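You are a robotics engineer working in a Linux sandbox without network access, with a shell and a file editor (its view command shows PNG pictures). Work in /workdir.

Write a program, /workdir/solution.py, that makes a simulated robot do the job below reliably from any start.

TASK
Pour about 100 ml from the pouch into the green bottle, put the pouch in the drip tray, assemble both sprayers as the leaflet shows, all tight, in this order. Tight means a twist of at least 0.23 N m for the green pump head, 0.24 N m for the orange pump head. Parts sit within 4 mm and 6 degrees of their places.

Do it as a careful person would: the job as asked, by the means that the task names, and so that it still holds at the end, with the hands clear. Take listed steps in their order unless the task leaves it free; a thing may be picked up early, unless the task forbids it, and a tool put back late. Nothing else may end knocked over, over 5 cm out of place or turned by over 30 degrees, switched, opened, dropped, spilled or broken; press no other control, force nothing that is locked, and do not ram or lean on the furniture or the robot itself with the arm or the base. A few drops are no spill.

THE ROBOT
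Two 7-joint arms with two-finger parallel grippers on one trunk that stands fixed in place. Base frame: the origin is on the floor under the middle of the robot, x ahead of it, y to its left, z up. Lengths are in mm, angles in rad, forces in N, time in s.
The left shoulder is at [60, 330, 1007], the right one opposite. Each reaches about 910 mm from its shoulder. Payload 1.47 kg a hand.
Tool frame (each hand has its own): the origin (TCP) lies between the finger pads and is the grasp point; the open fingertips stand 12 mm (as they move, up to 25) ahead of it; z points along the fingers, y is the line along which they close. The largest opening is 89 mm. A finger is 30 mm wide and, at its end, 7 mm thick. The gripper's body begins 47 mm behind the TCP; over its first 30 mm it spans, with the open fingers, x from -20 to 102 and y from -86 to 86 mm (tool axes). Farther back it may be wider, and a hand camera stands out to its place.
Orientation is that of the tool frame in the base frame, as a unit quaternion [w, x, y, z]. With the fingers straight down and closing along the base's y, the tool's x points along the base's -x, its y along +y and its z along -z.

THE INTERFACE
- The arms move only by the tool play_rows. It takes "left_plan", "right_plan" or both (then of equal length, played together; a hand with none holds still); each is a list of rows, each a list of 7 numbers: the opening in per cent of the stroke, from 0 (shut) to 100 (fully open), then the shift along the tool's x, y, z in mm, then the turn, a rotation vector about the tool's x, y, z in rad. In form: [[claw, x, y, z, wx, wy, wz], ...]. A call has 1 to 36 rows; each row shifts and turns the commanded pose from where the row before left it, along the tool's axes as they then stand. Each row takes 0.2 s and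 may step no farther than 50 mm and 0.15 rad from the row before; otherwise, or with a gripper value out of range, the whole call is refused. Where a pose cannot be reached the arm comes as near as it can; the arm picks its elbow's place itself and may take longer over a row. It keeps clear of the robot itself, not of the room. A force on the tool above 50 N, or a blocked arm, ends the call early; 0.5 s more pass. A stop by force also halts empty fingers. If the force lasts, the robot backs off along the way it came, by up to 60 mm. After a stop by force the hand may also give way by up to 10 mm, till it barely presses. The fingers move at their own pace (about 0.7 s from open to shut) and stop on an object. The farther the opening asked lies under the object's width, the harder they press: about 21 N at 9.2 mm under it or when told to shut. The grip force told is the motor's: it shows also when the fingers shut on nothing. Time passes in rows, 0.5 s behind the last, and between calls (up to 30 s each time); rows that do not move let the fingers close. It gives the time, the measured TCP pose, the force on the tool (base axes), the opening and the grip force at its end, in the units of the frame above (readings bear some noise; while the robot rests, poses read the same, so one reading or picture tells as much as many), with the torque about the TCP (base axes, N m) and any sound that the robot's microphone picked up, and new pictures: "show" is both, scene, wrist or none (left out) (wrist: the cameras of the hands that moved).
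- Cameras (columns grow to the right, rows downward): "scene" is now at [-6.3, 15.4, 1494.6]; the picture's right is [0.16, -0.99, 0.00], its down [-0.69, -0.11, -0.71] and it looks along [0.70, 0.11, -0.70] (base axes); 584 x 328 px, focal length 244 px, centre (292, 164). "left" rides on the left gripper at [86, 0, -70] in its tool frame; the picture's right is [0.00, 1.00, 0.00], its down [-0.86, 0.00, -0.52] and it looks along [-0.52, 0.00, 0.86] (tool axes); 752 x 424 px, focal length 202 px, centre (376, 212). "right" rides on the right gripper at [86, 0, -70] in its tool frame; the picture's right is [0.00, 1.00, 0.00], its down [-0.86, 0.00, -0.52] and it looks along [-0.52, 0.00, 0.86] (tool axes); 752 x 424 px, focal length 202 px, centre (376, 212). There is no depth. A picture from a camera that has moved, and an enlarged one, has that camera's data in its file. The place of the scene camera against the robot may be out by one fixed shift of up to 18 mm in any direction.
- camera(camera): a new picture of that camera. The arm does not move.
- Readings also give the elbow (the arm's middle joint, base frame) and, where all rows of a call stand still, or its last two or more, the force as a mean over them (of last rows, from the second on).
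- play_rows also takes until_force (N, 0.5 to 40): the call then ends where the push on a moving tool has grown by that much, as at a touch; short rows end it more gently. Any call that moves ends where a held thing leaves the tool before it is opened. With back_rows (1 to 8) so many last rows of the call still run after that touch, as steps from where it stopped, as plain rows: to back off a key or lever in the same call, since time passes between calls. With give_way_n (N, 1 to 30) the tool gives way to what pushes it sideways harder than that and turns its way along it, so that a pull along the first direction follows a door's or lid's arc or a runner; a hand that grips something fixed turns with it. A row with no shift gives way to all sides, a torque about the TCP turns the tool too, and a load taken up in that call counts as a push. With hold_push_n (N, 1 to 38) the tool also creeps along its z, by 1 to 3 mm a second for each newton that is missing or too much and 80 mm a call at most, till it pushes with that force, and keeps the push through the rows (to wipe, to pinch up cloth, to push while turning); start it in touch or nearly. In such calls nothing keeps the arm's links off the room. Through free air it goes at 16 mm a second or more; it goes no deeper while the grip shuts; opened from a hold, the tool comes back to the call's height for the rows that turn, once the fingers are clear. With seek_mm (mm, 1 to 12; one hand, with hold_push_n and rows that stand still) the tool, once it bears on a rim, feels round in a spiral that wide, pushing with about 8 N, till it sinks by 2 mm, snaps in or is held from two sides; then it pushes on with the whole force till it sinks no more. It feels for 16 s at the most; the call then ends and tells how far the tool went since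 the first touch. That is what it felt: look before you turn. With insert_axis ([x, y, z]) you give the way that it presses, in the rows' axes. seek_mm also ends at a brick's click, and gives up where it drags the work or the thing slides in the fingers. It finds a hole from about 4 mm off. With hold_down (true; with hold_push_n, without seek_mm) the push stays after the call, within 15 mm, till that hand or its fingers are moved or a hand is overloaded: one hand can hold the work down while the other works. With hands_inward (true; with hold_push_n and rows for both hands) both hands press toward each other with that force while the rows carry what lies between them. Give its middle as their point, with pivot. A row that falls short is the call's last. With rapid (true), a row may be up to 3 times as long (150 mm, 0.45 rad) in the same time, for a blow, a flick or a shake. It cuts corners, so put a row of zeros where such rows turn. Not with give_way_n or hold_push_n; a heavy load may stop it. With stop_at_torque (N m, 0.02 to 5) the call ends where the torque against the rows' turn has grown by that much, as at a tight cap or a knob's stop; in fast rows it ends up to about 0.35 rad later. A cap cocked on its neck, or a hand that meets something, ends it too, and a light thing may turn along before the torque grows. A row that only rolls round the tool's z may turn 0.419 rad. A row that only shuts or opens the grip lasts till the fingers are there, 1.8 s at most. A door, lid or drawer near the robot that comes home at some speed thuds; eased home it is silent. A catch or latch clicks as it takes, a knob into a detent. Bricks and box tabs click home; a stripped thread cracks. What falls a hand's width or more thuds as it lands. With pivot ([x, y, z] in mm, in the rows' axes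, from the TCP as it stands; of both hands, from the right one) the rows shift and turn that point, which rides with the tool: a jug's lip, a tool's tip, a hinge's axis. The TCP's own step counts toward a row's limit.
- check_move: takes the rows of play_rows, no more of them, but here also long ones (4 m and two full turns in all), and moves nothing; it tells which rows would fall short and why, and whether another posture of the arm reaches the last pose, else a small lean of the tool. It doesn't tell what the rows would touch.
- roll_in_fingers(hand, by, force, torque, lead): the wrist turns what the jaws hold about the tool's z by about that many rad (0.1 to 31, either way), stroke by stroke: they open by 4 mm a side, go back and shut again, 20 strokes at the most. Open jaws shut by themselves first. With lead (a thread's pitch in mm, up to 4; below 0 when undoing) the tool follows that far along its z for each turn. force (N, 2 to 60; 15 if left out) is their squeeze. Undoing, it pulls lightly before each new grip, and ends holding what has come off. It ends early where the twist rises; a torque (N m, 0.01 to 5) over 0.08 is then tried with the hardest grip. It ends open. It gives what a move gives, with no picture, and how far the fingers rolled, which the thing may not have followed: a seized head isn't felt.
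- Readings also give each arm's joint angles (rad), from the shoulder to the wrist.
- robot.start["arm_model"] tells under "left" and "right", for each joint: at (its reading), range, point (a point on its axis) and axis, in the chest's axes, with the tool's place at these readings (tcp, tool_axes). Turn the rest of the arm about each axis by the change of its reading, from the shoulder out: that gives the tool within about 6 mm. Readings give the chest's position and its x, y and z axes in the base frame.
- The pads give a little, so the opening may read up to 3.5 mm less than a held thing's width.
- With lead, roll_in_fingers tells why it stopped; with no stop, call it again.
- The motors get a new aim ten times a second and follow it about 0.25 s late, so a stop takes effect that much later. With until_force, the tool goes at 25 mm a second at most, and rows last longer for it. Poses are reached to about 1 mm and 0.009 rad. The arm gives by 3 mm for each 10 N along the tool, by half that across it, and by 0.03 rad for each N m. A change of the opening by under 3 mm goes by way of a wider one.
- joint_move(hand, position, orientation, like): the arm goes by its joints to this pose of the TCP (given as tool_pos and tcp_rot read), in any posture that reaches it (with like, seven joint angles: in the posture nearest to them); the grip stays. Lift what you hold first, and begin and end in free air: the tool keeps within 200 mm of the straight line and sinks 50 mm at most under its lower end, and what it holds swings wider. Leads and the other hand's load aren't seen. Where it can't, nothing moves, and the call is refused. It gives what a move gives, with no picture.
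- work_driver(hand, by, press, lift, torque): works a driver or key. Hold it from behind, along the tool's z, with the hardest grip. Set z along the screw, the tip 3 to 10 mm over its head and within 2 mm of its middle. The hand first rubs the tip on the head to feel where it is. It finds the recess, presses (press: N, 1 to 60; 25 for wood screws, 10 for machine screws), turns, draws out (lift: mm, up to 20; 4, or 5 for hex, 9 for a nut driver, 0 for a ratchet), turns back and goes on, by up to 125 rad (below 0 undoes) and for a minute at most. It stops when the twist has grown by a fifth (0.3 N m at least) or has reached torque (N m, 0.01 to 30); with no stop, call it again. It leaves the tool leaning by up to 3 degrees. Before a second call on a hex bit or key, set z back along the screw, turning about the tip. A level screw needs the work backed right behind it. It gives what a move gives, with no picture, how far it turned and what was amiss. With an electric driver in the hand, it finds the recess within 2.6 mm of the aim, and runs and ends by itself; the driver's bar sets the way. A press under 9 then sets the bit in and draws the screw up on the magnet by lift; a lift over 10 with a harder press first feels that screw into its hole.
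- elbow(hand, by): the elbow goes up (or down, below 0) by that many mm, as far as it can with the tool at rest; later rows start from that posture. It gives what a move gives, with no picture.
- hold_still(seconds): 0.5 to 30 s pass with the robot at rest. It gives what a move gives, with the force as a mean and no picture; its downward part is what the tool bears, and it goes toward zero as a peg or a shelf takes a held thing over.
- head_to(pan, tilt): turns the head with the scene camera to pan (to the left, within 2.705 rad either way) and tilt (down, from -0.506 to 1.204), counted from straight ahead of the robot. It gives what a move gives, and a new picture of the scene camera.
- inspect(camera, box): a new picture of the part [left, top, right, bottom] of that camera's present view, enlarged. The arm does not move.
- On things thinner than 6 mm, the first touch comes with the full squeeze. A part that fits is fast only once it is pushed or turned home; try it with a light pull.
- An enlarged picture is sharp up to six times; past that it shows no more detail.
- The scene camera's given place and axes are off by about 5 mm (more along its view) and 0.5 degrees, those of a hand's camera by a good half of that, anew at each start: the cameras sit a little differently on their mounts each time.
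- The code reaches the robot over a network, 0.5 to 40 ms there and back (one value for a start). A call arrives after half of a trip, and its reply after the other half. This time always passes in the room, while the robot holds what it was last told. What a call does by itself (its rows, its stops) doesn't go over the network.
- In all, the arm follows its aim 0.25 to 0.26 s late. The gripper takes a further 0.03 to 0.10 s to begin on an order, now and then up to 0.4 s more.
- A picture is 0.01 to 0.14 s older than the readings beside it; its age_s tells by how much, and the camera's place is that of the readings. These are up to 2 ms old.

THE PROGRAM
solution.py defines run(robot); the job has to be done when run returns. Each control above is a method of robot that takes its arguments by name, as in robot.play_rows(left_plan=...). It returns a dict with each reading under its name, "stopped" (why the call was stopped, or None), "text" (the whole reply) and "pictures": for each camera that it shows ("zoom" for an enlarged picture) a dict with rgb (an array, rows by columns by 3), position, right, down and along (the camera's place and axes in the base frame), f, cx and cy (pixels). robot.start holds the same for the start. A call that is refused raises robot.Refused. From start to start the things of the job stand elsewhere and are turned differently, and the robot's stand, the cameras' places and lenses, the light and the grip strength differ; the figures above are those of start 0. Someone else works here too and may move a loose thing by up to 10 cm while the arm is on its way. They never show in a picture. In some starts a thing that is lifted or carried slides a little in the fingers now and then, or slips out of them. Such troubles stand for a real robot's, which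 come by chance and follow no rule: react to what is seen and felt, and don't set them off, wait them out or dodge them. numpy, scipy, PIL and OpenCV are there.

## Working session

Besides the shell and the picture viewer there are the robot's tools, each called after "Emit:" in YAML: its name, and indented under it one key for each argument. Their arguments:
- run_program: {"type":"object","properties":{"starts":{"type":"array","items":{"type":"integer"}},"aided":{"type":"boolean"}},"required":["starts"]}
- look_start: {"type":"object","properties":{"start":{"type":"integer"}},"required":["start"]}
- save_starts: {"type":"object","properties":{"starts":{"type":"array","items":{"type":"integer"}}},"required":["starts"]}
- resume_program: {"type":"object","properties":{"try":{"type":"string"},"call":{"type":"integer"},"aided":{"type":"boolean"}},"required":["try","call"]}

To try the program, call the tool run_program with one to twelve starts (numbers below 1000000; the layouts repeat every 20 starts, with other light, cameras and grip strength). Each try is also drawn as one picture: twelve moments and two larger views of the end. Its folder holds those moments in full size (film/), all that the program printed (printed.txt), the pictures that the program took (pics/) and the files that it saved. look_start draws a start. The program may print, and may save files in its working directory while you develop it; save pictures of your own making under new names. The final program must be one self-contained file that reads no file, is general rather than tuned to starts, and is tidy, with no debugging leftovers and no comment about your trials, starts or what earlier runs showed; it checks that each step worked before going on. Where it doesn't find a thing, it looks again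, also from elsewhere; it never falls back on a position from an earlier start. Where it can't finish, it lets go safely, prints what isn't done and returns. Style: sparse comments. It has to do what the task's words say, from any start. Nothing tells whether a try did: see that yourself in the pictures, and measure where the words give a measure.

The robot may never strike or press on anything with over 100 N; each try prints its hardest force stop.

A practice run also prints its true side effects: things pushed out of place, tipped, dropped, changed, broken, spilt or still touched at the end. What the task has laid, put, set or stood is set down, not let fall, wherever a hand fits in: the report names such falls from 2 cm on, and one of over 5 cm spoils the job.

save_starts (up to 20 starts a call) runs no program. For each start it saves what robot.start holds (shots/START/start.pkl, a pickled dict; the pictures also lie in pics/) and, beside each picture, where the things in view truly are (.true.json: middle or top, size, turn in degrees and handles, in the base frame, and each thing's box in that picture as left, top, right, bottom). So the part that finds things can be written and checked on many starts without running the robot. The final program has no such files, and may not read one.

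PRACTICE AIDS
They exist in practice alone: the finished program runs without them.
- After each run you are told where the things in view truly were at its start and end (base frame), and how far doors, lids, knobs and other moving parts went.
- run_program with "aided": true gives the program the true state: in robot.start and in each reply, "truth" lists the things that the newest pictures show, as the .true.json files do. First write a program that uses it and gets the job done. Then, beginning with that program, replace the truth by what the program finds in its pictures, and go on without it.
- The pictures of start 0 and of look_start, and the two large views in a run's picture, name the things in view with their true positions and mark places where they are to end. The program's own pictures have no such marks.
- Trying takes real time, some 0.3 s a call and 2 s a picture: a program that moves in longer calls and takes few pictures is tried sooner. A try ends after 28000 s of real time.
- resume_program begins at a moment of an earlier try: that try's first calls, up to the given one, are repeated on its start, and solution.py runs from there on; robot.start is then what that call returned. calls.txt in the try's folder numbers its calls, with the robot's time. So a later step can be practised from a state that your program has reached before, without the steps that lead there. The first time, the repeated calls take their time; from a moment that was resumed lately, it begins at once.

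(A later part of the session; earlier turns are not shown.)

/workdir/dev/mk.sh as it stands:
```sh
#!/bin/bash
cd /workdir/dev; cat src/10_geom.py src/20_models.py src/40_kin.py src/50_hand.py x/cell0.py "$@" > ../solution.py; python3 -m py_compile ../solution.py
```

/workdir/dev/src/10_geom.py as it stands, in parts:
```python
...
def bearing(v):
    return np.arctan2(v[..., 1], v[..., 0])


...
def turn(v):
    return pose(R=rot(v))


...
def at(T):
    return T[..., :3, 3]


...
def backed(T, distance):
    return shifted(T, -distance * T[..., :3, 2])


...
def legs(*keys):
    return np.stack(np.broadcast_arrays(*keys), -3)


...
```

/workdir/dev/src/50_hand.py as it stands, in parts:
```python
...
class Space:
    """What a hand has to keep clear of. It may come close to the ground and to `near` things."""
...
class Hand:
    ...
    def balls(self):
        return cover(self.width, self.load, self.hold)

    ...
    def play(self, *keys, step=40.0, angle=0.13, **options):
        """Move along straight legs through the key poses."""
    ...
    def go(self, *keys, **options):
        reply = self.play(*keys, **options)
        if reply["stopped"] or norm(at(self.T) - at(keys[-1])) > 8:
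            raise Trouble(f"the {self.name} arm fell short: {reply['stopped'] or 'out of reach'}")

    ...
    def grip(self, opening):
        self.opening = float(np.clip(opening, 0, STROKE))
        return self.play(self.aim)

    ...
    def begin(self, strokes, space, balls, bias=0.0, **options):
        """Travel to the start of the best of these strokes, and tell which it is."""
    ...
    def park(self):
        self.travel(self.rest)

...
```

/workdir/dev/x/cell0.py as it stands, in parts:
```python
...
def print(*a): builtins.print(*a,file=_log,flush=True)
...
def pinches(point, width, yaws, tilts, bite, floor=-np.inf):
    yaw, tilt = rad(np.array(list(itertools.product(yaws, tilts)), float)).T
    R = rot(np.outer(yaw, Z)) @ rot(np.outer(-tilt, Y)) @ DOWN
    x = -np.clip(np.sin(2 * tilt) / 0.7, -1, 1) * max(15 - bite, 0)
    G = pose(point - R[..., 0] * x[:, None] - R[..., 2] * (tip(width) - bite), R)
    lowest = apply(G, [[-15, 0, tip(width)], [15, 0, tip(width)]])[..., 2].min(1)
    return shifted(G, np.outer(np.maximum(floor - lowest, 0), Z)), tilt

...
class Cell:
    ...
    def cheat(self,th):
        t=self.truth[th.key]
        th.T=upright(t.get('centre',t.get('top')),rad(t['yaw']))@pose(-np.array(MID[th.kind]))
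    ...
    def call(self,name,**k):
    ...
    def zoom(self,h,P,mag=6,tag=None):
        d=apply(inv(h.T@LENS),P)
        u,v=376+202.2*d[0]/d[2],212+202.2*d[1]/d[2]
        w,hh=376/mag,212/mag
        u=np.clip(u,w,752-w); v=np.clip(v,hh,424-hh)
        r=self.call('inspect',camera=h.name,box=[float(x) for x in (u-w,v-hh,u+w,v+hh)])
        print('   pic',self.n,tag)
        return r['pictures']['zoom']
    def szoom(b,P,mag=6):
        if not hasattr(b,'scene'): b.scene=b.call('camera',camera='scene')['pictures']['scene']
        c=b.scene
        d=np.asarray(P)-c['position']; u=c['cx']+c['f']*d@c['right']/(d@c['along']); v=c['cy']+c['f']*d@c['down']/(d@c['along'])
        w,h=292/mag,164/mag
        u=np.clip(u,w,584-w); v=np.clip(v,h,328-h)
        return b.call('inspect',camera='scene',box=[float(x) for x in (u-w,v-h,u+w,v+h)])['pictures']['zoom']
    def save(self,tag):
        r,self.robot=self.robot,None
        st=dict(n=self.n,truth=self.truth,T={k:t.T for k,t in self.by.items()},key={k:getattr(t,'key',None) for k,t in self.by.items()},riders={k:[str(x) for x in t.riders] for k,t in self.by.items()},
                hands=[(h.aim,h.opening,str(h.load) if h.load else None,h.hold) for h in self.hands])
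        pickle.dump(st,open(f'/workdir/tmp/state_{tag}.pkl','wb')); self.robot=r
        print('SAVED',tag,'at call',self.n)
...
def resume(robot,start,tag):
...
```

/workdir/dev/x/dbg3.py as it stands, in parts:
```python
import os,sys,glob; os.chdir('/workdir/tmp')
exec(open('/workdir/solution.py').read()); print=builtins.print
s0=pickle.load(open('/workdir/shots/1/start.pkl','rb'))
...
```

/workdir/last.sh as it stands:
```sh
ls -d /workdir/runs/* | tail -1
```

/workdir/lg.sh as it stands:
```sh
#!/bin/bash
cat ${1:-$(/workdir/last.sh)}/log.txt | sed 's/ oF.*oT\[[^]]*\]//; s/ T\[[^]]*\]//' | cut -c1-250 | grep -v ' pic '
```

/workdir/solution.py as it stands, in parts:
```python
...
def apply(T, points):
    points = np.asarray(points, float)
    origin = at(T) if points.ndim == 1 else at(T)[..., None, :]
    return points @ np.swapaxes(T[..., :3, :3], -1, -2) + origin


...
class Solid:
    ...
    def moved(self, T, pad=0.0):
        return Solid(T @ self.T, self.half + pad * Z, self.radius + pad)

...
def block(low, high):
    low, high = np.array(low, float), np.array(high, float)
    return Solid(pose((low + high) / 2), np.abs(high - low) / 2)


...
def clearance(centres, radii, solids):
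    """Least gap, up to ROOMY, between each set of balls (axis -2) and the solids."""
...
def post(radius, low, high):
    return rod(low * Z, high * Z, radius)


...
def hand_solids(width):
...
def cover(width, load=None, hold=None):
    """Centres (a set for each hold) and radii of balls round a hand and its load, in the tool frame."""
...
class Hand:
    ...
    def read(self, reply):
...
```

```bash
cd /workdir; cat dev/x/cell0.py; for f in p1 p2 p5 p6; do echo "=== $f"; cat dev/x/$f.py; done; ls runs; cat dev/mont.py dev/ortho.py
```

```text
import pickle, builtins, os
_log=open('log.txt','w')
def print(*a): builtins.print(*a,file=_log,flush=True)
np.set_printoptions(precision=2, suppress=True, linewidth=200)
DOWN = np.diag([1.0, -1.0, -1.0])

def pinches(point, width, yaws, tilts, bite, floor=-np.inf):
    yaw, tilt = rad(np.array(list(itertools.product(yaws, tilts)), float)).T
    R = rot(np.outer(yaw, Z)) @ rot(np.outer(-tilt, Y)) @ DOWN
    x = -np.clip(np.sin(2 * tilt) / 0.7, -1, 1) * max(15 - bite, 0)
    G = pose(point - R[..., 0] * x[:, None] - R[..., 2] * (tip(width) - bite), R)
    lowest = apply(G, [[-15, 0, tip(width)], [15, 0, tip(width)]])[..., 2].min(1)
    return shifted(G, np.outer(np.maximum(floor - lowest, 0), Z)), tilt

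NAMES={'bottle':'bottle','head':'pump head','trigger':'trigger lever','nozzle':'nozzle','hood':'sprayer hood'}
MID={'bottle':[0,0,75],'head':[1,0,26],'trigger':[0,0,7],'nozzle':[0,0,8.4],'hood':[0,0,12.2],'holder':[0,0,19],'pouch':[0,0,125.4],'tube':[0,0,78],'tray':[0,0,4]}
class Cell:
    def __init__(self, robot):
        self.robot=robot; self.n=0
        self.left,self.right=self.hands=[Hand(self,n,robot.start) for n in ('left','right')]
        self.left.other,self.right.other=self.right,self.left
        self.unseen=[]; self.truth={}; self.note(robot.start); self.pics={}
        self.by={}
        for k,t in self.truth.items():
            kind=[a for a,b in {**NAMES,'holder':'holder','pouch':'pouch','tube':'tube','tray':'drip'}.items() if k.endswith(b)][0]
            col=k.split()[0] if k.split()[0] in('green','orange') else None
            th=Thing(kind,col); th.key=k; self.by[str(th)]=th; self.cheat(th)
        a,b=self.by['green tube'].T,self.by['orange tube'].T
        st=Thing('stand'); st.T=upright([*((at(a)+at(b))/2)[:2],MAT],bearing(at(b)-at(a))); self.by['stand']=st
        self.mat=Thing('mat'); self.mat.T=pose([690,at(st.T)[1]+300,TABLE])
        self.things=[*self.by.values(),self.mat]
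    def cheat(self,th):
        t=self.truth[th.key]
        th.T=upright(t.get('centre',t.get('top')),rad(t['yaw']))@pose(-np.array(MID[th.kind]))
    def note(self,r):
        tubes=[t for t in r.get('truth') or [] if t['name']=='dip tube']
        for t in r.get('truth') or []:
            if t['name']!='dip tube': self.truth[t['name']]=t
        for c,t in zip(('green','orange'),tubes): self.truth[c+' tube']=t
    def call(self,name,**k):
        assert self.n<400
        r=getattr(self.robot,name)(**k); self.n+=1; self.note(r)
        if 'left_tool_pos' in r:
            for h in self.hands: h.read(r)
            h=self.left if 'left_plan' in k or k.get('hand')=='left' else self.right
            ex=[l for l in r['text'].split('\n') if 'reach' in l or not l.startswith(('t:', 'left_', 'right_', 'chest', 'head pan','left joints allow','right joints allow'))]
            print(f"#{self.n} t={r['t']:.1f} {name[:5]} {h.name[0]} p{at(h.T)} F{h.force} T{h.torque} w{h.width} oF{h.other.force} oT{h.other.torque}",' | '.join(ex))
        return r
    def show(self,*ns):
        for n in ns: print('   TRUE',n,{k:v for k,v in self.truth[self.by[n].key].items() if k not in('name','size','box')})
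    def zoom(self,h,P,mag=6,tag=None):
        d=apply(inv(h.T@LENS),P)
        u,v=376+202.2*d[0]/d[2],212+202.2*d[1]/d[2]
        w,hh=376/mag,212/mag
        u=np.clip(u,w,752-w); v=np.clip(v,hh,424-hh)
        r=self.call('inspect',camera=h.name,box=[float(x) for x in (u-w,v-hh,u+w,v+hh)])
        print('   pic',self.n,tag)
        return r['pictures']['zoom']
    def szoom(b,P,mag=6):
        if not hasattr(b,'scene'): b.scene=b.call('camera',camera='scene')['pictures']['scene']
        c=b.scene
        d=np.asarray(P)-c['position']; u=c['cx']+c['f']*d@c['right']/(d@c['along']); v=c['cy']+c['f']*d@c['down']/(d@c['along'])
        w,h=292/mag,164/mag
        u=np.clip(u,w,584-w); v=np.clip(v,h,328-h)
        return b.call('inspect',camera='scene',box=[float(x) for x in (u-w,v-h,u+w,v+h)])['pictures']['zoom']
    def save(self,tag):
        r,self.robot=self.robot,None
        st=dict(n=self.n,truth=self.truth,T={k:t.T for k,t in self.by.items()},key={k:getattr(t,'key',None) for k,t in self.by.items()},riders={k:[str(x) for x in t.riders] for k,t in self.by.items()},
                hands=[(h.aim,h.opening,str(h.load) if h.load else None,h.hold) for h in self.hands])
        pickle.dump(st,open(f'/workdir/tmp/state_{tag}.pkl','wb')); self.robot=r
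        print('SAVED',tag,'at call',self.n)
    def pick(self,h,thing,G,bias,width,lift=40,near=(),open_by=16,squeeze=12):
        W=thing.T@G
        S=legs(backed(W,45),W,shifted(W,lift*Z))
        h.grip(width+open_by)
        t0=time.process_time()
        i=h.begin(S,Space(h,near=[thing,*near]),h.balls(),bias)
        print('  plan cpu',time.process_time()-t0,'tilt',np.degrees(np.arccos(-W[i,2,2])))
        h.settle(backed(W[i],4)); h.go(backed(h.aim,-4),step=10)
        h.grip(width-squeeze); h.attach(thing)
        h.go(shifted(h.aim,lift*Z),step=20)
    def put_strokes(self,W,lift):
        return legs(shifted(W,lift*Z),W,backed(W,45))
    def put_cost(self,h,goals,G,width,lift,near=(),skip=()):
        W=(goals[None]@G[:,None]).reshape(-1,4,4)
        return h.rate(self.put_strokes(W,lift),Space(h,near=near,skip=skip),cover(width+16),np.zeros(len(W)),enough=1e9)[0].reshape(len(G),-1).min(1)
def resume(robot,start,tag):
    st=pickle.load(open(f'/workdir/tmp/state_{tag}.pkl','rb'))
    s0=pickle.load(open(f'/workdir/shots/{start}/start.pkl','rb'))
    c=Cell.__new__(Cell); c.robot=robot; c.n=0; c.truth=st['truth']; c.unseen=[]
    r=robot.hold_still(seconds=0.5)
    c.left,c.right=c.hands=[Hand(c,n,{**s0,**r}) for n in ('left','right')]
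    c.left.other,c.right.other=c.right,c.left
    c.by={}
    for k,T in st['T'].items():
        w=k.split(); th=Thing(w[-1],w[0] if len(w)>1 else None); th.T=T; th.key=st['key'][k]; c.by[k]=th
    for k,v in st['riders'].items(): c.by[k].riders=[c.by[x] for x in v]
    c.mat=Thing('mat'); c.mat.T=pose([690,at(c.by['stand'].T)[1]+300,TABLE]); c.things=[*c.by.values(),c.mat]
    for h,(aim,op,ld,hold) in zip(c.hands,st['hands']): h.aim,h.opening,h.load,h.hold=aim,op,c.by[ld] if ld else None,hold
    c.n=st['n']+1
    return c
def spins(T,n=12): return T@turn(np.outer(np.arange(n)*2*np.pi/n,Z))
def eyes(P,dist,azs,els,rolls=(0,)):
    az,el,ro=rad(np.array(list(itertools.product(azs,els,rolls)),float)).T
    d=heading(az)*np.cos(el)[:,None]-np.outer(np.sin(el),Z)
    return pose(P-dist*d,axes(d,heading(az-np.pi/2)))@turn(np.outer(ro,Z))@inv(LENS)
def peek(c,h,P,dist,azs,els,mag=6,tag=None,up=15):
    E=eyes(np.array(P,float),dist,azs,els)@LENS@turn(-rad(up)*X)@inv(LENS)
    h.begin(E[:,None],Space(h),h.balls(),np.arange(len(E))*0.1)
    return c.zoom(h,P,mag,tag)
def present(c,h,th,tag,views):
    o=h.other; out=[]
    P=np.array([450,0,1130.])
    s=h.side
    E=eyes(P,150,(90*s,),(0,))@LENS@turn(-rad(15)*X)@inv(LENS)
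    o.begin(E[:,None],Space(o),o.balls())
    mid=h.hold@pose(MID[th.kind])
    for z,x in views:
        W=pose(P,axes(np.array(z,float)*[1,-s,1],np.array(x,float)*[1,-s,1]))@pose(-at(mid))
        try: h.begin(W[None,None],Space(h),h.balls())
        except Trouble as e: print('skip',z,x,e); continue
        out.append((c.zoom(o,at(h.T@mid),4,tag),c.zoom(h,at(h.T@mid),3,tag),h.T,o.T,h.hold))
    pickle.dump(out,open(f'/workdir/tmp/views_{tag}.pkl','wb'))
VIEWS=[((1,0,0),(0,0,1)),((.7,.7,0),(0,0,1)),((0.25,1,0),(0,0,1)),((1,0,0),(0,-1,0))]
=== p1
def run(robot):
    c=Cell(robot); L,R=c.hands; by=c.by
    L.park(); R.park()
    bot,tube,head,hold=by['orange bottle'],by['green tube'],by['orange head'],by['holder']
    G,t=pinches(np.array([0,0,140.]),33.6,range(0,360,30),(0,20,40),8,132)
    c.pick(R,bot,G,t,33.6,lift=60)
    W=spins(hold.T@pose([75,0,8]))@inv(R.hold)
    S=c.put_strokes(W,45); i=R.begin(S,Space(R,near=[hold]),cover(R.width+16))
    R.settle(shifted(W[i],35*Z)); c.zoom(R,at(bot.T)+40*Z,3,'bottle over hole')
    R.play(shifted(R.aim,-38*Z),until_force=4,step=5)
    print('bottle at',at(bot.T)); R.release(50); R.go(S[i,2]); c.zoom(R,at(bot.T)+140*Z,3); c.show('orange bottle')
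    c.cheat(bot)
    G,t=pinches(np.array([0,0,150.]),13,range(0,360,30),(0,20,35,50),5,145.5)
    c.pick(R,tube,G,t,13,lift=152,near=[by['stand'],by['orange tube']])
    W=spins(bot.T@pose([0,0,9]))@inv(R.hold)
    S=c.put_strokes(W,152); i=R.begin(S,Space(R,near=[bot]),cover(R.width+16))
    c.zoom(R,at(tube.T)+50*Z,2,'tube above')
    peek(c,L,at(tube.T)+135*Z,200,(-60,-80,-40),(0,10),6,'tube side')
    c.zoom(L,at(tube.T),6,'tube tip')
    R.go(shifted(W[i],30*Z))
    R.play(shifted(W[i],-10*Z),until_force=3,step=3)
    print('tube at',at(tube.T)); peek(c,L,at(tube.T)+140*Z,170,(-60,-80,-40),(0,10,20),6,'tube in'); c.show('green tube')
    R.play(shifted(R.aim,-8*Z),until_force=12,step=1)
    c.zoom(L,at(tube.T)+140*Z); c.show('green tube')
    R.release(30); R.go(S[i,2]); c.zoom(L,at(tube.T)+140*Z); c.show('green tube')
    c.cheat(tube)
    R.go(R.aim); c.save('tube')
=== p2
def run(robot):
    c=resume(robot,1,'tube'); L,R=c.hands; by=c.by
    bot,tube,head,hold=by['orange bottle'],by['green tube'],by['orange head'],by['holder']
    L.park()
    G,t=pinches(np.array([0,0,44.]),16,(0,180),(0,),9)
    c.pick(R,head,G,t,16,lift=60); c.zoom(R,at(head.T),3); c.show('orange head')
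    present(c,R,head,'head',[((.5,1,0),(0,0,1))])
    L.park()
    W=spins(bot.T@pose([0,0,132]),24)@inv(R.hold)
    S=legs(shifted(W,42*Z),W,W@turn(2.6*Z),W@turn(5.2*Z))
    i=R.begin(S,Space(R,near=[bot,tube]),cover(32)); print(R.q)
    peek(c,L,at(bot.T)+150*Z,190,(-60,-80,-40),(0,10,20),4,'head over')
    R.settle(shifted(W[i],36*Z))
    R.play(shifted(R.aim,-40*Z),until_force=4,step=3); print('head z',at(head.T)-at(bot.T)); c.zoom(L,at(bot.T)+150*Z,4); c.show('orange head','orange bottle')
    c.save('headon')
    for k in range(5):
        R.play(R.aim@turn(1.0*Z),angle=.2,hold_push_n=15,stop_at_torque=.3); print('head z',at(head.T)-at(bot.T),R.q[6]); c.zoom(L,at(bot.T)+150*Z,4); c.show('orange head','orange bottle')
    c.save('head1')
=== p5
def run(robot):
    c=resume(robot,1,'head1'); L,R=c.hands; by=c.by
    bot,tube,head,hold=by['orange bottle'],by['green tube'],by['orange head'],by['holder']
    R.load=None
    def st(tag): c.zoom(L,at(bot.T)+150*Z,4); print('==',tag,'z',at(R.T)[2],'head',c.truth[head.key]['yaw'],c.truth[head.key]['foot_top_z'],'bottle',c.truth[bot.key]['yaw'],'Tz',R.torque[2],'F',R.force)
    for s in range(3):
        R.play(backed(R.T,.5)); R.grip(30); A=R.aim
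        R.go(backed(A,24),backed(A,24)@turn(-1.57*Z),backed(A,24)@turn(-np.pi*Z),A@turn(-np.pi*Z)); R.grip(0)
        for k in range(3):
            R.play(R.aim@turn(np.pi/3*Z),angle=.1,hold_push_n=15 if s<2 else 35,stop_at_torque=.3); st((s,k))
        c.save(f'head2{s}')
    c.call('hold_still',seconds=2)
=== p6
def run(robot):
    print(robot.start['text'])
    c=resume(robot,1,'head1'); L,R=c.hands; by=c.by
    R.load=None
    for k in range(5): r=R.play(backed(R.aim,.5))
    print(r['text'])
    R.grip(30)
    for k in range(3): R.play(backed(R.aim,8))
    R.play(R.aim@turn(-1.57*Z));R.play(R.aim@turn(-1.57*Z))
002_start0
003_start0
004_start1
005_start1
006_start1
007_start18
007_start6
007_start9
008_start1
009_start9
010_start19
011_start1
012_start1
013_start1
014_start1
015_start1
016_start1
017_start1
018_start1
018_start9
019_start1
019_start9
020_start1
021_start1
022_start1
023_start1
import sys, cv2, numpy as np, glob
# mont.py out cols scale files...
out, cols, sc = sys.argv[1], int(sys.argv[2]), float(sys.argv[3])
ims=[]
for f in sys.argv[4:]:
    im=cv2.imread(f); im=cv2.resize(im,(int(752*sc),int(424*sc)),interpolation=cv2.INTER_AREA if sc<1 else cv2.INTER_CUBIC)
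    cv2.putText(im,'/'.join(f.split('/')[-3:]).replace('pics/','').replace('.png',''),(3,12),0,0.4,(0,255,255),1)
    ims.append(im)
while len(ims)%cols: ims.append(np.zeros_like(ims[0]))
cv2.imwrite(out,np.vstack([np.hstack(ims[i:i+cols]) for i in range(0,len(ims),cols)]))
import numpy as np, cv2, json, pickle
def load(f):
    c={k:np.array(v) for k,v in json.load(open(f.replace('.png','.json'))).items()}
    c['rgb']=cv2.imread(f)[:,:,::-1].copy(); return c
def proj(c,P):
    d=np.asarray(P,float)-c['position']; z=d@c['along']
    return np.stack([c['cx']+c['f']*(d@c['right'])/z, c['cy']+c['f']*(d@c['down'])/z],-1)
def ortho(c,o,eu,ev,ur,vr,s=2,grid=10):
    U,V=np.meshgrid(np.arange(ur[0],ur[1],1/s),np.arange(vr[1],vr[0],-1/s))
    P=np.asarray(o)+U[...,None]*np.asarray(eu)+V[...,None]*np.asarray(ev)
    uv=(proj(c,P)-.5).astype(np.float32)
    im=cv2.remap(np.ascontiguousarray(c['rgb'][:,:,::-1]),uv[...,0],uv[...,1],cv2.INTER_CUBIC)
    g=im.copy()
    for u in range(int(np.ceil(ur[0]/grid))*grid,int(ur[1]),grid):
        x=int((u-ur[0])*s); cv2.line(g,(x,0),(x,9999),(0,255,255) if u%(5*grid)==0 else (255,160,0),1)
    for v in range(int(np.ceil(vr[0]/grid))*grid,int(vr[1]),grid):
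        y=int((vr[1]-v)*s); cv2.line(g,(0,y),(9999,y),(0,255,255) if v%(5*grid)==0 else (255,160,0),1)
    im=cv2.addWeighted(im,.7,g,.3,0)
    for u in range(int(np.ceil(ur[0]/grid))*grid,int(ur[1]),grid):
        if u%(5*grid)==0: cv2.putText(im,str(u),(int((u-ur[0])*s),12),0,.4,(0,0,255),1)
    for v in range(int(np.ceil(vr[0]/grid))*grid,int(vr[1]),grid):
        if v%(5*grid)==0: cv2.putText(im,str(v),(0,int((vr[1]-v)*s)),0,.4,(0,0,255),1)
    return im
def tile(ims,cols):
    h=max(i.shape[0] for i in ims); w=max(i.shape[1] for i in ims)
    ims=[cv2.copyMakeBorder(i,0,h-i.shape[0],0,w-i.shape[1],0) for i in ims]
    while len(ims)%cols: ims.append(np.zeros_like(ims[0]))
    return np.vstack([np.hstack(ims[i:i+cols]) for i in range(0,len(ims),cols)])
```

View /workdir/start0/pics/000_scene.png

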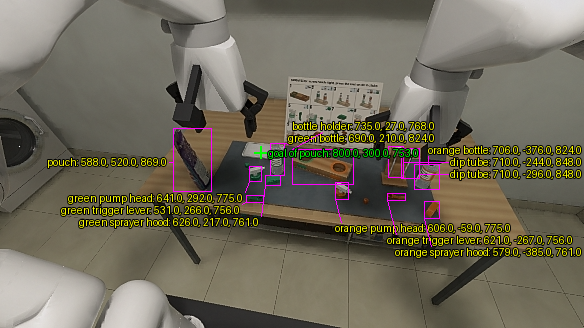

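```bash
cd /workdir; ls -lt tmp | head -60; ./lg.sh runs/021_start1 | tail -22; ./lg.sh runs/023_start1 | tail -22
```

```text
total 9152
-rw-r--r-- 1 agent agent 1392272 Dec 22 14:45 a.png
-rw-r--r-- 1 agent agent    6277 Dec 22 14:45 state_head1.pkl
-rw-r--r-- 1 agent agent    6277 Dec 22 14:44 state_headon.pkl
-rw-r--r-- 1 agent agent 1914454 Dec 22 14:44 views_head.pkl
-rw-r--r-- 1 agent agent       0 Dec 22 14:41 log.txt
-rw-r--r-- 1 agent agent    6071 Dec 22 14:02 state_tube.pkl
-rw-r--r-- 1 agent agent 1737106 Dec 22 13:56 b.png
-rw-r--r-- 1 agent agent 2130501 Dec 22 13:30 m1.png
-rw-r--r-- 1 agent agent 2158803 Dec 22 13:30 m0.png
SAVED headon at call 80
#81 t=109.4 play_ r p[655.5 -43.2 956.3] F[-0.1 -0.8 13.7] w15.9 
head z [  0.78   0.59 139.4 ] -1.237
   TRUE orange head {'centre': [656.0, -44.0, 922.0], 'yaw': -87.0, 'tilt': 0, 'foot_top_z': [896.0, 948.0]}
   TRUE orange bottle {'centre': [655.0, -43.0, 832.0], 'yaw': 113.0, 'tilt': 0, 'foot_top_z': [757.0, 907.0]}
#83 t=110.9 play_ r p[655.4 -44.  955.7] F[-1.5 -0.5 14.6] w15.9 
head z [  0.39  -0.11 138.8 ] -0.281
   TRUE orange head {'centre': [655.0, -44.0, 922.0], 'yaw': -144.0, 'tilt': 0, 'foot_top_z': [896.0, 948.0]}
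   TRUE orange bottle {'centre': [655.0, -43.0, 832.0], 'yaw': 112.0, 'tilt': 0, 'foot_top_z': [757.0, 907.0]}
#85 t=112.5 play_ r p[654.7 -43.3 955.1] F[-1.4 -1.7 14.3] w15.9 
head z [ -0.3    0.99 138.2 ] 0.677
   TRUE orange head {'centre': [654.0, -43.0, 921.0], 'yaw': 158.0, 'tilt': 0, 'foot_top_z': [895.0, 947.0]}
   TRUE orange bottle {'centre': [655.0, -43.0, 832.0], 'yaw': 111.0, 'tilt': 0, 'foot_top_z': [757.0, 907.0]}
#87 t=114.0 play_ r p[655.4 -43.3 954.5] F[-1.2  0.6 14. ] w15.9 
head z [  0.67   1.03 137.6 ] 1.635
   TRUE orange head {'centre': [655.0, -42.0, 921.0], 'yaw': 101.0, 'tilt': 0, 'foot_top_z': [895.0, 947.0]}
   TRUE orange bottle {'centre': [655.0, -43.0, 832.0], 'yaw': 111.0, 'tilt': 0, 'foot_top_z': [757.0, 907.0]}
#89 t=115.7 play_ r p[655.5 -43.8 954. ] F[-2.   0.6 14.6] w15.9 
head z [  0.76   0.3  137.1 ] 2.592
   TRUE orange head {'centre': [656.0, -43.0, 920.0], 'yaw': 44.0, 'tilt': 0, 'foot_top_z': [894.0, 946.0]}
   TRUE orange bottle {'centre': [655.0, -43.0, 832.0], 'yaw': 110.0, 'tilt': 0, 'foot_top_z': [757.0, 907.0]}
SAVED head1 at call 90
left_width: 88.7
left_gripper_force: 0.1
left_joint angles: [-0.314, 1.019, 0.482, 2.002, -1.122, -1.063, -0.024]
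left_elbow: [328.5, 391.9, 1118.7]
right_tool_pos: [654.7, -43.8, 953.9]
right_tcp_rot: [0.002, -0.372, 0.928, -0.001]
right_force: [-0.3, 0.1, 10.2]
right_torque: [-0.12, 0.18, -0.02]
right_width: 15.7
right_gripper_force: 28.5
right_joint angles: [0.848, 0.831, -0.75, 1.038, 0.531, 1.442, 2.594]
right_elbow: [246.2, -170.0, 1177.1]
right joints allow a turn about the tool's z of: [0.524, -5.934]
chest position: [-0.1, 0.1, 1007.0]
chest axes: [[1.0, 0.0, 0.0002], [0.0, 1.0, 0.0], [-0.0002, 0.0, 1.0]]
head pan, tilt: [0.138, 0.77]
#97 t=121.7 play_ r p[654.6 -43.8 954.1] F[-0.3  -0.19  0.36] w29.7 
#98 t=122.4 play_ r p[654.2 -44.3 952.1] F[ 0.3 -0.2 -0.3] w29.7 
#99 t=123.2 play_ r p[654.3 -43.9 961. ] F[-1.5  0.1 -1. ] w29.7 
#100 t=123.9 play_ r p[654.2 -43.7 968.5] F[-0.1 -0.5  0.2] w29.7 
#101 t=127.0 play_ r p[654.5 -43.5 969. ] F[-0.2 -1.4  2.6] w30.2 
#102 t=130.2 play_ r p[654.2 -43.5 968.9] F[0.3 0.5 2.1] w30.3 
```

```bash
cd /workdir; ls runs/002_start0/pics | grep png | head -40 | tr '\n' ' '; echo; cat dev/e1.py | head -40
```

```text
000_left.png 000_right.png 000_scene.png 001_zoom.png 002_zoom.png 003_zoom.png 004_zoom.png 005_zoom.png 006_zoom.png 
def run(robot):
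    import os, sys
    print(os.getcwd(), sys.version, os.cpu_count())
    b = Bot(robot)
    print(robot.start['truth'])
    t0=time.time()
    b.move('right', [450,-200,1050], DOWN, v=True)
    print(time.time()-t0)
    for n in ['orange pump head','orange nozzle','orange trigger lever','orange sprayer hood']:
        P=b.T(n)
        b.move('right', [P[0],P[1],1000], DOWN)
        b.move('right', [P[0]-10,P[1],850], DOWN)
        t0=time.time()
        b.zoom('right',P,4)
        print('zoom',time.time()-t0)
        b.move('right', [P[0]-10,P[1],1000], DOWN)
        b.move('right', [P[0]+86,P[1],970], DOWN)
        b.zoom('right',P,6)
    r=b.call('camera',camera='right')
    print(r['text'], r.keys())
    b.zoom('right',b.T('dip tube0')+[0,-26,60],2)
    b.move('right', [550,-270,970], DOWN)
    b.zoom('right',b.T('dip tube0')+[0,-26,0],2.5)
    b.move('right', [735,0,1000], DOWN)
    b.zoom('right',b.T('bottle holder'),4)
    b.move('right', [400,-300,1100], DOWN)
    P=b.T('pouch')
    b.move('left', [P[0],P[1],1100], DOWN)
    b.zoom('left',P+[0,0,110],3)
    b.move('left', [P[0]+60,P[1]-200,1060], DOWN)
    b.zoom('left',P+[0,0,80],1.5)
    b.move('left', [400,400,1200], DOWN)
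    r=b.call('camera',camera='scene')
    b.call('inspect',camera='scene',box=[130,120,260,195])
```

```bash
cd /workdir; python3 dev/mont.py tmp/a.png 2 1.0 runs/002_start0/pics/00[1-6]_zoom.png
```

```text
(no output)
```

View /workdir/tmp/a.png

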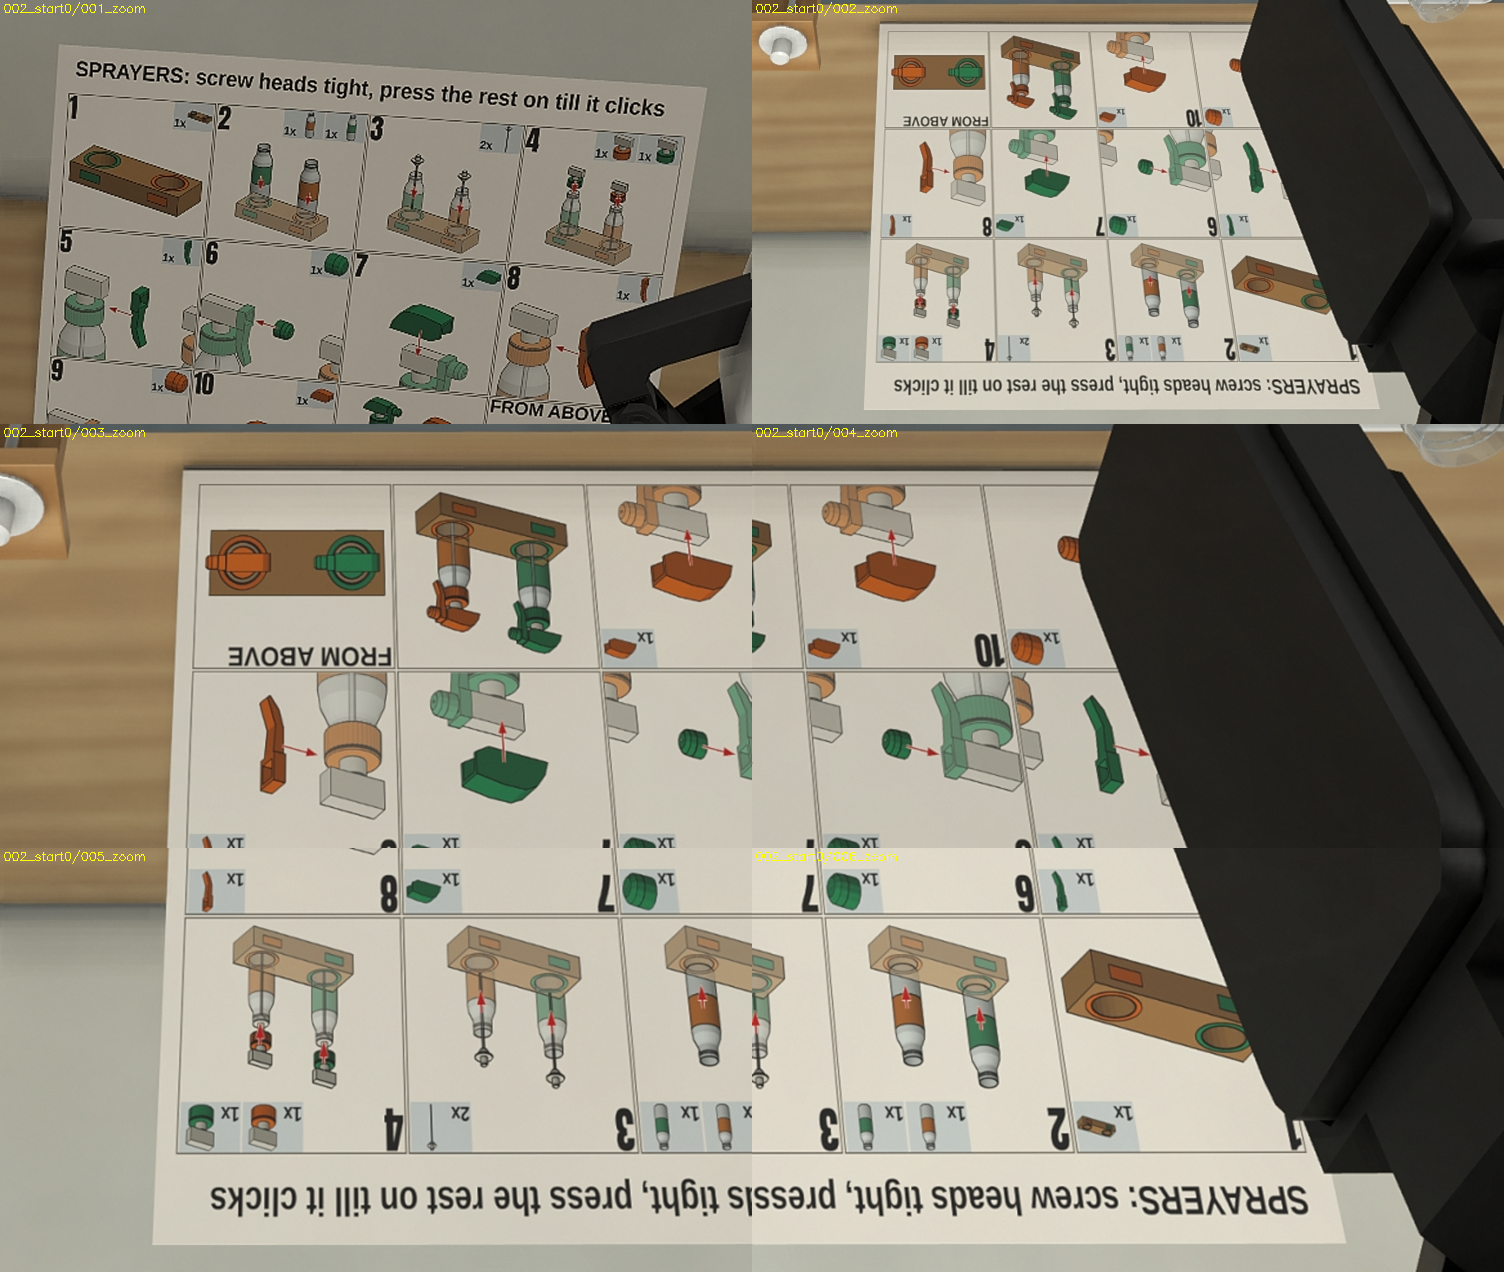

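```bash
cd /workdir/dev; cat > x/p5.py <<'E'
def run(robot):
    c=resume(robot,1,'head1'); L,R=c.hands; by=c.by
    bot,tube,head,hold=by['orange bottle'],by['green tube'],by['orange head'],by['holder']
    R.load=None
    def st(tag): c.zoom(L,at(bot.T)+150*Z,4); print('==',tag,'z',at(R.T)[2],'head',c.truth[head.key]['yaw'],c.truth[head.key]['foot_top_z'],'bottle',c.truth[bot.key]['yaw'],'Tz',R.torque[2],'F',R.force)
    for s in range(4):
        R.grip(30); A=R.T
        R.play(backed(A,40),step=49); R.aim=R.T
        R.go(backed(A,26),backed(A,26)@turn(-1.57*Z),backed(A,26)@turn(-np.pi*Z),A@turn(-np.pi*Z),angle=.14); R.grip(0)
        for k in range(3):
            R.play(R.aim@turn(np.pi/3*Z),angle=.1,hold_push_n=15 if s<3 else 35,stop_at_torque=.3); st((s,k))
        c.save(f'head2{s}')
    c.call('hold_still',seconds=2)
E
./mk.sh x/p5.py
```

```text
(no output)
```

Emit:
resume_program:
  try: "021_start1"
  call: 90
  aided: true

```text
start 1: the program ran to its end; ended at 188 s after 42 calls; force stops 0; side effects: spray orange pump is still touched; picture: runs/024_start1/film.png
truly, at the start (base frame, mm): pouch middle [698.0, 378.0, 874.0], turned 85.0 degrees; green bottle middle [775.0, 120.0, 824.0], turned -78.0 degrees; spray drip top [800.0, 300.0, 753.0], turned -90.0 degrees; bottle holder middle [653.0, 31.0, 768.0], turned -89.0 degrees; dip tube middle [710.0, -244.0, 848.0], turned -90.0 degrees; orange bottle middle [607.0, -307.0, 824.0], turned 68.0 degrees; dip tube middle [710.0, -296.0, 848.0], turned -90.0 degrees; green pump head middle [571.0, 539.0, 757.0], turned -166.0 degrees; green trigger lever middle [507.0, 71.0, 747.0], turned -95.0 degrees; green nozzle middle [694.0, 270.0, 757.0], turned 97.0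 degrees; green sprayer hood middle [581.0, 254.0, 761.0], turned -105.0 degrees; orange pump head middle [641.0, -392.0, 775.0], turned 97.0 degrees; orange trigger lever middle [498.0, 221.0, 747.0], turned 93.0 degrees; orange nozzle middle [577.0, -57.0, 757.0], turned -18.0 degrees; orange sprayer hood middle [499.0, -306.0, 752.0], turned -87.0 degrees
truly, at the end (base frame, mm): pouch middle [698.0, 378.0, 874.0], turned 85.0 degrees; green bottle middle [775.0, 120.0, 824.0], turned -78.0 degrees; spray drip top [800.0, 300.0, 753.0], turned -90.0 degrees; bottle holder middle [654.0, 31.0, 768.0], turned -89.0 degrees; dip tube middle [659.0, -41.0, 845.0], turned -26.0 degrees; orange bottle middle [658.0, -42.0, 833.0], turned 143.0 degrees; dip tube middle [710.0, -296.0, 848.0], turned -90.0 degrees; green pump head middle [571.0, 539.0, 757.0], turned -166.0 degrees; green trigger lever middle [507.0, 71.0, 747.0], turned -95.0 degrees; green nozzle middle [694.0, 270.0, 757.0], turned 97.0 degrees; green sprayer hood middle [581.0, 254.0, 761.0], turned -105.0 degrees; orange pump head middle [661.0, -41.0, 918.0], turned 165.0 degrees; orange trigger lever middle [498.0, 221.0, 747.0], turned 93.0 degrees; orange nozzle middle [577.0, -57.0, 757.0], turned -18.0 degrees; orange sprayer hood middle [499.0, -306.0, 752.0], turned -87.0 degrees; sprayer board middle [690.0, 30.0, 744.0], turned -90.0 degrees
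```

```bash
cd /workdir; ./lg.sh | cut -c1-200 | tail -50
```

```text
#92 t=118.1 play_ r p[655.7 -44.1 953.8] F[-0.07 -0.02  0.23] w30.0 
#93 t=118.8 play_ r p[653.5 -43.7 981.3] F[ 0.6  0.2 -0.2] w30.0 
#94 t=124.7 play_ r p[656.3 -44.6 954.2] F[ 0.1 -0.2 -0.3] w30.0 
#95 t=125.6 play_ r p[656.4 -45.  955. ] F[ 0.09 -0.34  0.48] w15.7 
#96 t=128.3 play_ r p[656.4 -43.  954.4] F[-3.4  0.5 15. ] w15.7 
== (0, 0) z 954.4 head -16.0 [893.0, 946.0] bottle 106.0 Tz 0.02 F [-3.4  0.5 15. ]
#98 t=131.0 play_ r p[656.9 -43.4 953.5] F[-4.4  0.4 14.3] w15.7 
== (0, 1) z 953.5 head -76.0 [893.0, 945.0] bottle 105.0 Tz 0.04 F [-4.4  0.4 14.3]
#100 t=133.8 play_ r p[657.2 -44.2 952.8] F[-2.7 -1.8 14.5] w15.7 
== (0, 2) z 952.8 head -136.0 [892.0, 945.0] bottle 104.0 Tz 0.05 F [-2.7 -1.8 14.5]
SAVED head20 at call 101
#102 t=135.2 play_ r p[658.1 -44.7 952.3] F[ 0.07 -0.11  0.23] w30.0 
#103 t=136.0 play_ r p[657.4 -45.2 981.5] F[-0.6 -0.7  1.1] w30.0 
#104 t=141.9 play_ r p[658.7 -44.8 951.8] F[0.4 0.  0.1] w30.0 
#105 t=143.0 play_ r p[658.7 -44.6 952. ] F[0.09 0.06 0.37] w15.8 
#106 t=145.9 play_ r p[657.7 -43.3 950.5] F[-3.7  0.  14.2] w15.8 
== (1, 0) z 950.5 head 164.0 [892.0, 944.0] bottle 100.0 Tz 0.08 F [-3.7  0.  14.2]
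#108 t=149.3 play_ r p[658.3 -43.4 950.6] F[-2.9  0.1 14.1] w15.8 
== (1, 1) z 950.6 head 104.0 [891.0, 944.0] bottle 79.0 Tz 0.06 F [-2.9  0.1 14.1]
#110 t=152.4 play_ r p[658.3 -44.1 950.7] F[-3.8 -0.3 14.5] w15.8 
== (1, 2) z 950.7 head 44.0 [891.0, 944.0] bottle 20.0 Tz 0.06 F [-3.8 -0.3 14.5]
SAVED head21 at call 111
#112 t=153.8 play_ r p[658.8 -44.1 950.3] F[-0.16 -0.03  0.16] w30.0 
#113 t=154.7 play_ r p[658.8 -45.  979.1] F[-0.3  0.2  0.4] w30.0 
#114 t=160.6 play_ r p[658.4 -43.6 949.2] F[-1.5  0.7 -1.1] w30.0 
#115 t=161.5 play_ r p[658.7 -43.3 950.7] F[ 0.01 -0.27  0.26] w15.8 
#116 t=165.8 play_ r p[658.1 -42.6 950.1] F[-2.9 -0.4 15.3] w15.8 
== (2, 0) z 950.1 head -15.0 [891.0, 944.0] bottle -39.0 Tz 0.08 F [-2.9 -0.4 15.3]
#118 t=168.5 play_ r p[658.6 -42.8 950.3] F[-2.9 -0.9 14.4] w15.8 
== (2, 1) z 950.3 head -75.0 [891.0, 944.0] bottle -99.0 Tz 0.08 F [-2.9 -0.9 14.4]
#120 t=171.3 play_ r p[658.9 -42.3 950.6] F[-3.  -0.5 14.2] w15.8 
== (2, 2) z 950.6 head -135.0 [891.0, 945.0] bottle -159.0 Tz 0.16 F [-3.  -0.5 14.2]
SAVED head22 at call 121
#122 t=172.7 play_ r p[659.4 -42.  950.3] F[-0.21  0.04  0.4 ] w29.9 
#123 t=173.5 play_ r p[659.6 -43.1 977.7] F[-0.3  0.3  0.1] w29.9 
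#124 t=179.4 play_ r p[659.2 -42.  950.7] F[ 0.6  0.  -0.8] w29.9 
#125 t=180.3 play_ r p[659.8 -41.5 950.9] F[-0.03 -0.04  0.15] w15.9 
#126 t=182.1 play_ r p[661.8 -40.9 950.4] F[-1.2 -1.   2.6] w15.9 stopped in row 5 (right hand): the torque grew by the amount asked; the commanded pose is now the measured one
== (3, 0) z 950.4 head -158.0 [892.0, 944.0] bottle 179.0 Tz -0.01 F [-1.2 -1.   2.6]
#128 t=183.6 play_ r p[662.9 -41.1 950.3] F[-2.1 -1.5  2. ] w15.9 stopped in row 5 (right hand): the torque grew by the amount asked; the commanded pose is now the measured one
== (3, 1) z 950.3 head -177.0 [891.0, 945.0] bottle 161.0 Tz 0.0 F [-2.1 -1.5  2. ]
#130 t=185.3 play_ r p[665.2 -41.7 950. ] F[-0.7 -0.8  3.3] w16.4 stopped in row 4 (right hand): the torque grew by the amount asked; the commanded pose is now the measured one
== (3, 2) z 950.0 head 165.0 [891.0, 946.0] bottle 143.0 Tz 0.0 F [-0.7 -0.8  3.3]
SAVED head23 at call 131
#132 t=187.8 hold_ r p[665.4 -41.8 950. ] F[-0.7  -0.81  2.82] w16.4 
```

```bash
cd /workdir/dev; cat > x/p7.py <<'E'
def run(robot):
    c=resume(robot,1,'head21'); L,R=c.hands; by=c.by
    bot,tube,head,hold=by['orange bottle'],by['green tube'],by['orange head'],by['holder']
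    R.load=None
    def st(tag):
        c.call('hold_still',seconds=1); c.szoom(at(bot.T)+150*Z,6); print('==',tag,'z',at(R.T)[2],'yaw',np.degrees(bearing(R.T[:3,0])),'head',c.truth[head.key]['yaw'],c.truth[head.key]['foot_top_z'],'bottle',c.truth[bot.key]['yaw'],'Tz',R.torque[2],L.torque[2],'F',R.force)
    R.grip(30); R.play(backed(R.T,60),step=49); R.aim=R.T
    c.zoom(R,at(bot.T)+170*Z,3); c.cheat(head); c.cheat(bot); c.cheat(tube)
    R.park()
    G,t=pinches(np.array([0,0,90.]),52,range(0,360,15),(90,82,-50,-60),14)
    W=bot.T@G
    L.grip(80)
    i=L.begin(legs(backed(W,60),W),Space(L,near=[bot]),L.balls()); print('tilt',np.degrees(t[i]))
    L.go(W[i],step=20); L.grip(0)
    G,t=pinches(np.array([0,0,44.]),16,(0,180),(0,),9)
    W=head.T@G
    i=R.begin(legs(backed(W,40),W,W@turn(2*Z)),Space(R,near=[head,bot,tube]),R.balls())
    R.go(W[i],step=20); R.grip(0); st('gripped')
    c.save('both')
    for tq in (.2,.15,.15):
        R.play(R.aim@turn(.6*Z),angle=.01,stop_at_torque=tq); print(R.torque); st(tq)
    for k in range(6):
        R.play(R.aim@turn(.03*Z),angle=.01); print(R.torque); st(k)
E
./mk.sh x/p7.py
```

```text
(no output)
```

Emit:
resume_program:
  try: "024_start1"
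  call: 111
  aided: true

```text
start 1: the program crashed; ended at 169 s after 11 calls; force stops 0; side effects: spray orange bottle is still touched; picture: runs/025_start1/film.png
truly, at the start (base frame, mm): pouch middle [698.0, 378.0, 874.0], turned 85.0 degrees; green bottle middle [775.0, 120.0, 824.0], turned -78.0 degrees; spray drip top [800.0, 300.0, 753.0], turned -90.0 degrees; bottle holder middle [653.0, 31.0, 768.0], turned -89.0 degrees; dip tube middle [710.0, -244.0, 848.0], turned -90.0 degrees; orange bottle middle [607.0, -307.0, 824.0], turned 68.0 degrees; dip tube middle [710.0, -296.0, 848.0], turned -90.0 degrees; green pump head middle [571.0, 539.0, 757.0], turned -166.0 degrees; green trigger lever middle [507.0, 71.0, 747.0], turned -95.0 degrees; green nozzle middle [694.0, 270.0, 757.0], turned 97.0 degrees; green sprayer hood middle [581.0, 254.0, 761.0], turned -105.0 degrees; orange pump head middle [641.0, -392.0, 775.0], turned 97.0 degrees; orange trigger lever middle [498.0, 221.0, 747.0], turned 93.0 degrees; orange nozzle middle [577.0, -57.0, 757.0], turned -18.0 degrees; orange sprayer hood middle [499.0, -306.0, 752.0], turned -87.0 degrees
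truly, at the end (base frame, mm): pouch middle [698.0, 378.0, 874.0], turned 85.0 degrees; green bottle middle [775.0, 120.0, 824.0], turned -78.0 degrees; spray drip top [800.0, 300.0, 753.0], turned -90.0 degrees; bottle holder middle [654.0, 31.0, 768.0], turned -89.0 degrees; dip tube middle [656.0, -44.0, 844.0], turned -149.0 degrees; orange bottle middle [656.0, -43.0, 832.0], turned 19.0 degrees; dip tube middle [710.0, -296.0, 848.0], turned -90.0 degrees; green pump head middle [571.0, 539.0, 757.0], turned -166.0 degrees; green trigger lever middle [507.0, 71.0, 747.0], turned -95.0 degrees; green nozzle middle [694.0, 270.0, 757.0], turned 97.0 degrees; green sprayer hood middle [581.0, 254.0, 761.0], turned -105.0 degrees; orange pump head middle [656.0, -43.0, 918.0], turned 44.0 degrees; orange trigger lever middle [498.0, 221.0, 747.0], turned 93.0 degrees; orange nozzle middle [577.0, -57.0, 757.0], turned -18.0 degrees; orange sprayer hood middle [499.0, -306.0, 752.0], turned -87.0 degrees; sprayer board middle [690.0, 30.0, 744.0], turned -90.0 degrees
Traceback (most recent call last):
  File "solution.py", line 822, in run
    i=R.begin(legs(backed(W,40),W,W@turn(2*Z)),Space(R,near=[head,bot,tube]),R.balls())
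  File "solution.py", line 594, in begin
    raise Trouble(f"the {self.name} arm has no room or reach")
<run_path>.Trouble: the right arm has no room or reach
```

```bash
cd /workdir; ./lg.sh | cut -c1-200 | tail -60; tail -5 $(./last.sh)/printed.txt
```

```text
#113 t=154.8 play_ r p[658.9 -44.6 950.8] F[-0.07 -0.04  0.17] w30.0 
#114 t=155.9 play_ r p[659.  -45.7 999.7] F[0.6 0.1 0.7] w30.0 
#116 t=159.6 joint r p[ 433.4 -533.9 1158.9] F[-0.6 -0.1 -0.4] w30.0 
#117 t=160.5 play_ l p[598.   53.9 882.6] F[-0.07  0.08 -0.01] w79.7 
#118 t=162.4 play_ l p[500.2  -8.5 913.2] F[ 0.8 -0.5  0. ] w79.7 
#119 t=164.9 play_ l p[521.7 -14.  819.1] F[-1.1 -0.8  0.1] w79.7 
#120 t=166.4 joint l p[598.6 -31.5 882.9] F[0.1 0.6 0.6] w79.7 
tilt -59.99999999999999
#121 t=167.5 play_ l p[649.8 -42.7 851.5] F[-0.1 -1.3  0.3] w79.7 
#122 t=169.1 play_ l p[649.8 -42.2 851.6] F[-0.1  -0.13  0.31] w51.7 
  File "solution.py", line 822, in run
    i=R.begin(legs(backed(W,40),W,W@turn(2*Z)),Space(R,near=[head,bot,tube]),R.balls())
  File "solution.py", line 594, in begin
    raise Trouble(f"the {self.name} arm has no room or reach")
<run_path>.Trouble: the right arm has no room or reach
```

```bash
cd /workdir/dev; cat > /tmp/t.py <<'E'
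exec(open('/workdir/solution.py').read().split('def run(')[0].replace("open('log.txt','w')","__import__('sys').stdout"))
G,t=pinches(np.array([0,0,134.5+44.]),16,range(0,360,10),(0,),9)
cen,r=cover(16); U=apply(G,cen)
head=[post(43,134.5+36,134.5+56),post(21,134.5,160)]
for h in (60,70,80,90,100):
  out=[]
  for tilt in (90,82,75,68,60,-45,-52,-60,-68,-75):
    H,_=pinches(np.array([0,0,h*1.]),52,(0,),(tilt,),12); H=H[0]
    s=[x.moved(H) for x in hand_solids(62)]
    c2,r2=cover(62)
    out.append('%d:%3.0f/%3.0f/%3.0f'%(tilt,clearance(U,r,s).min(),clearance(apply(H,c2),r2,head),clearance(apply(H,c2),r2,[block([-42,-120,-8],[42,120,30]),block([-900,-900,-20],[900,900,17])])))
  print(h,' '.join(out))
E
python3 /tmp/t.py
```

```text
60 90: 20/ 20/-19 82: 20/ 13/ 15 75: 20/ -1/ 16 68:  4/-15/ 16 60:-11/-27/ 16 -45: 15/ 12/ 16 -52: 20/ 20/  8 -60: 20/ 20/ -9 -68: 20/ 20/-26 -75: 20/ 20/-41
70 90: 20/ 20/ -9 82: 20/ 13/ 20 75: 20/ -1/ 20 68:  4/-15/ 20 60:-13/-17/ 20 -45:  8/  8/ 20 -52: 20/ 17/ 18 -60: 20/ 20/  1 -68: 20/ 20/-16 -75: 20/ 20/-31
80 90: 20/ 20/  1 82: 20/ 13/ 20 75: 11/ -1/ 20 68: -2/-10/ 20 60:-16/ -7/ 20 -45:  1/  3/ 20 -52: 20/ 14/ 20 -60: 20/ 20/ 11 -68: 20/ 20/ -6 -75: 20/ 20/-21
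90 90: 20/ 20/ 11 82: 18/ 13/ 20 75:  3/  3/ 20 68: -9/ -1/ 20 60:-22/  3/ 20 -45: -6/  0/ 20 -52: 18/ 10/ 20 -60: 20/ 20/ 20 -68: 20/ 20/  4 -75: 20/ 20/-11
100 90: 20/ 20/ 20 82:  9/ 15/ 20 75: -2/  9/ 20 68:-16/  8/ 20 60:-26/ 12/ 20 -45:-13/ -8/ 20 -52: 10/  2/ 20 -60: 20/ 12/ 20 -68: 20/ 18/ 14 -75: 20/ 20/ -1
```

```bash
cd /workdir/dev; sed -i 's/Space(R,near=\[head,bot,tube\])/Space(R,near=[bot,tube],skip=[head])/; s/(90,82,-50,-60),14/(84,-57),12/; s/\[0,0,90.\]/[0,0,86.]/' x/p7.py; ./mk.sh x/p7.py
```

```text
(no output)
```

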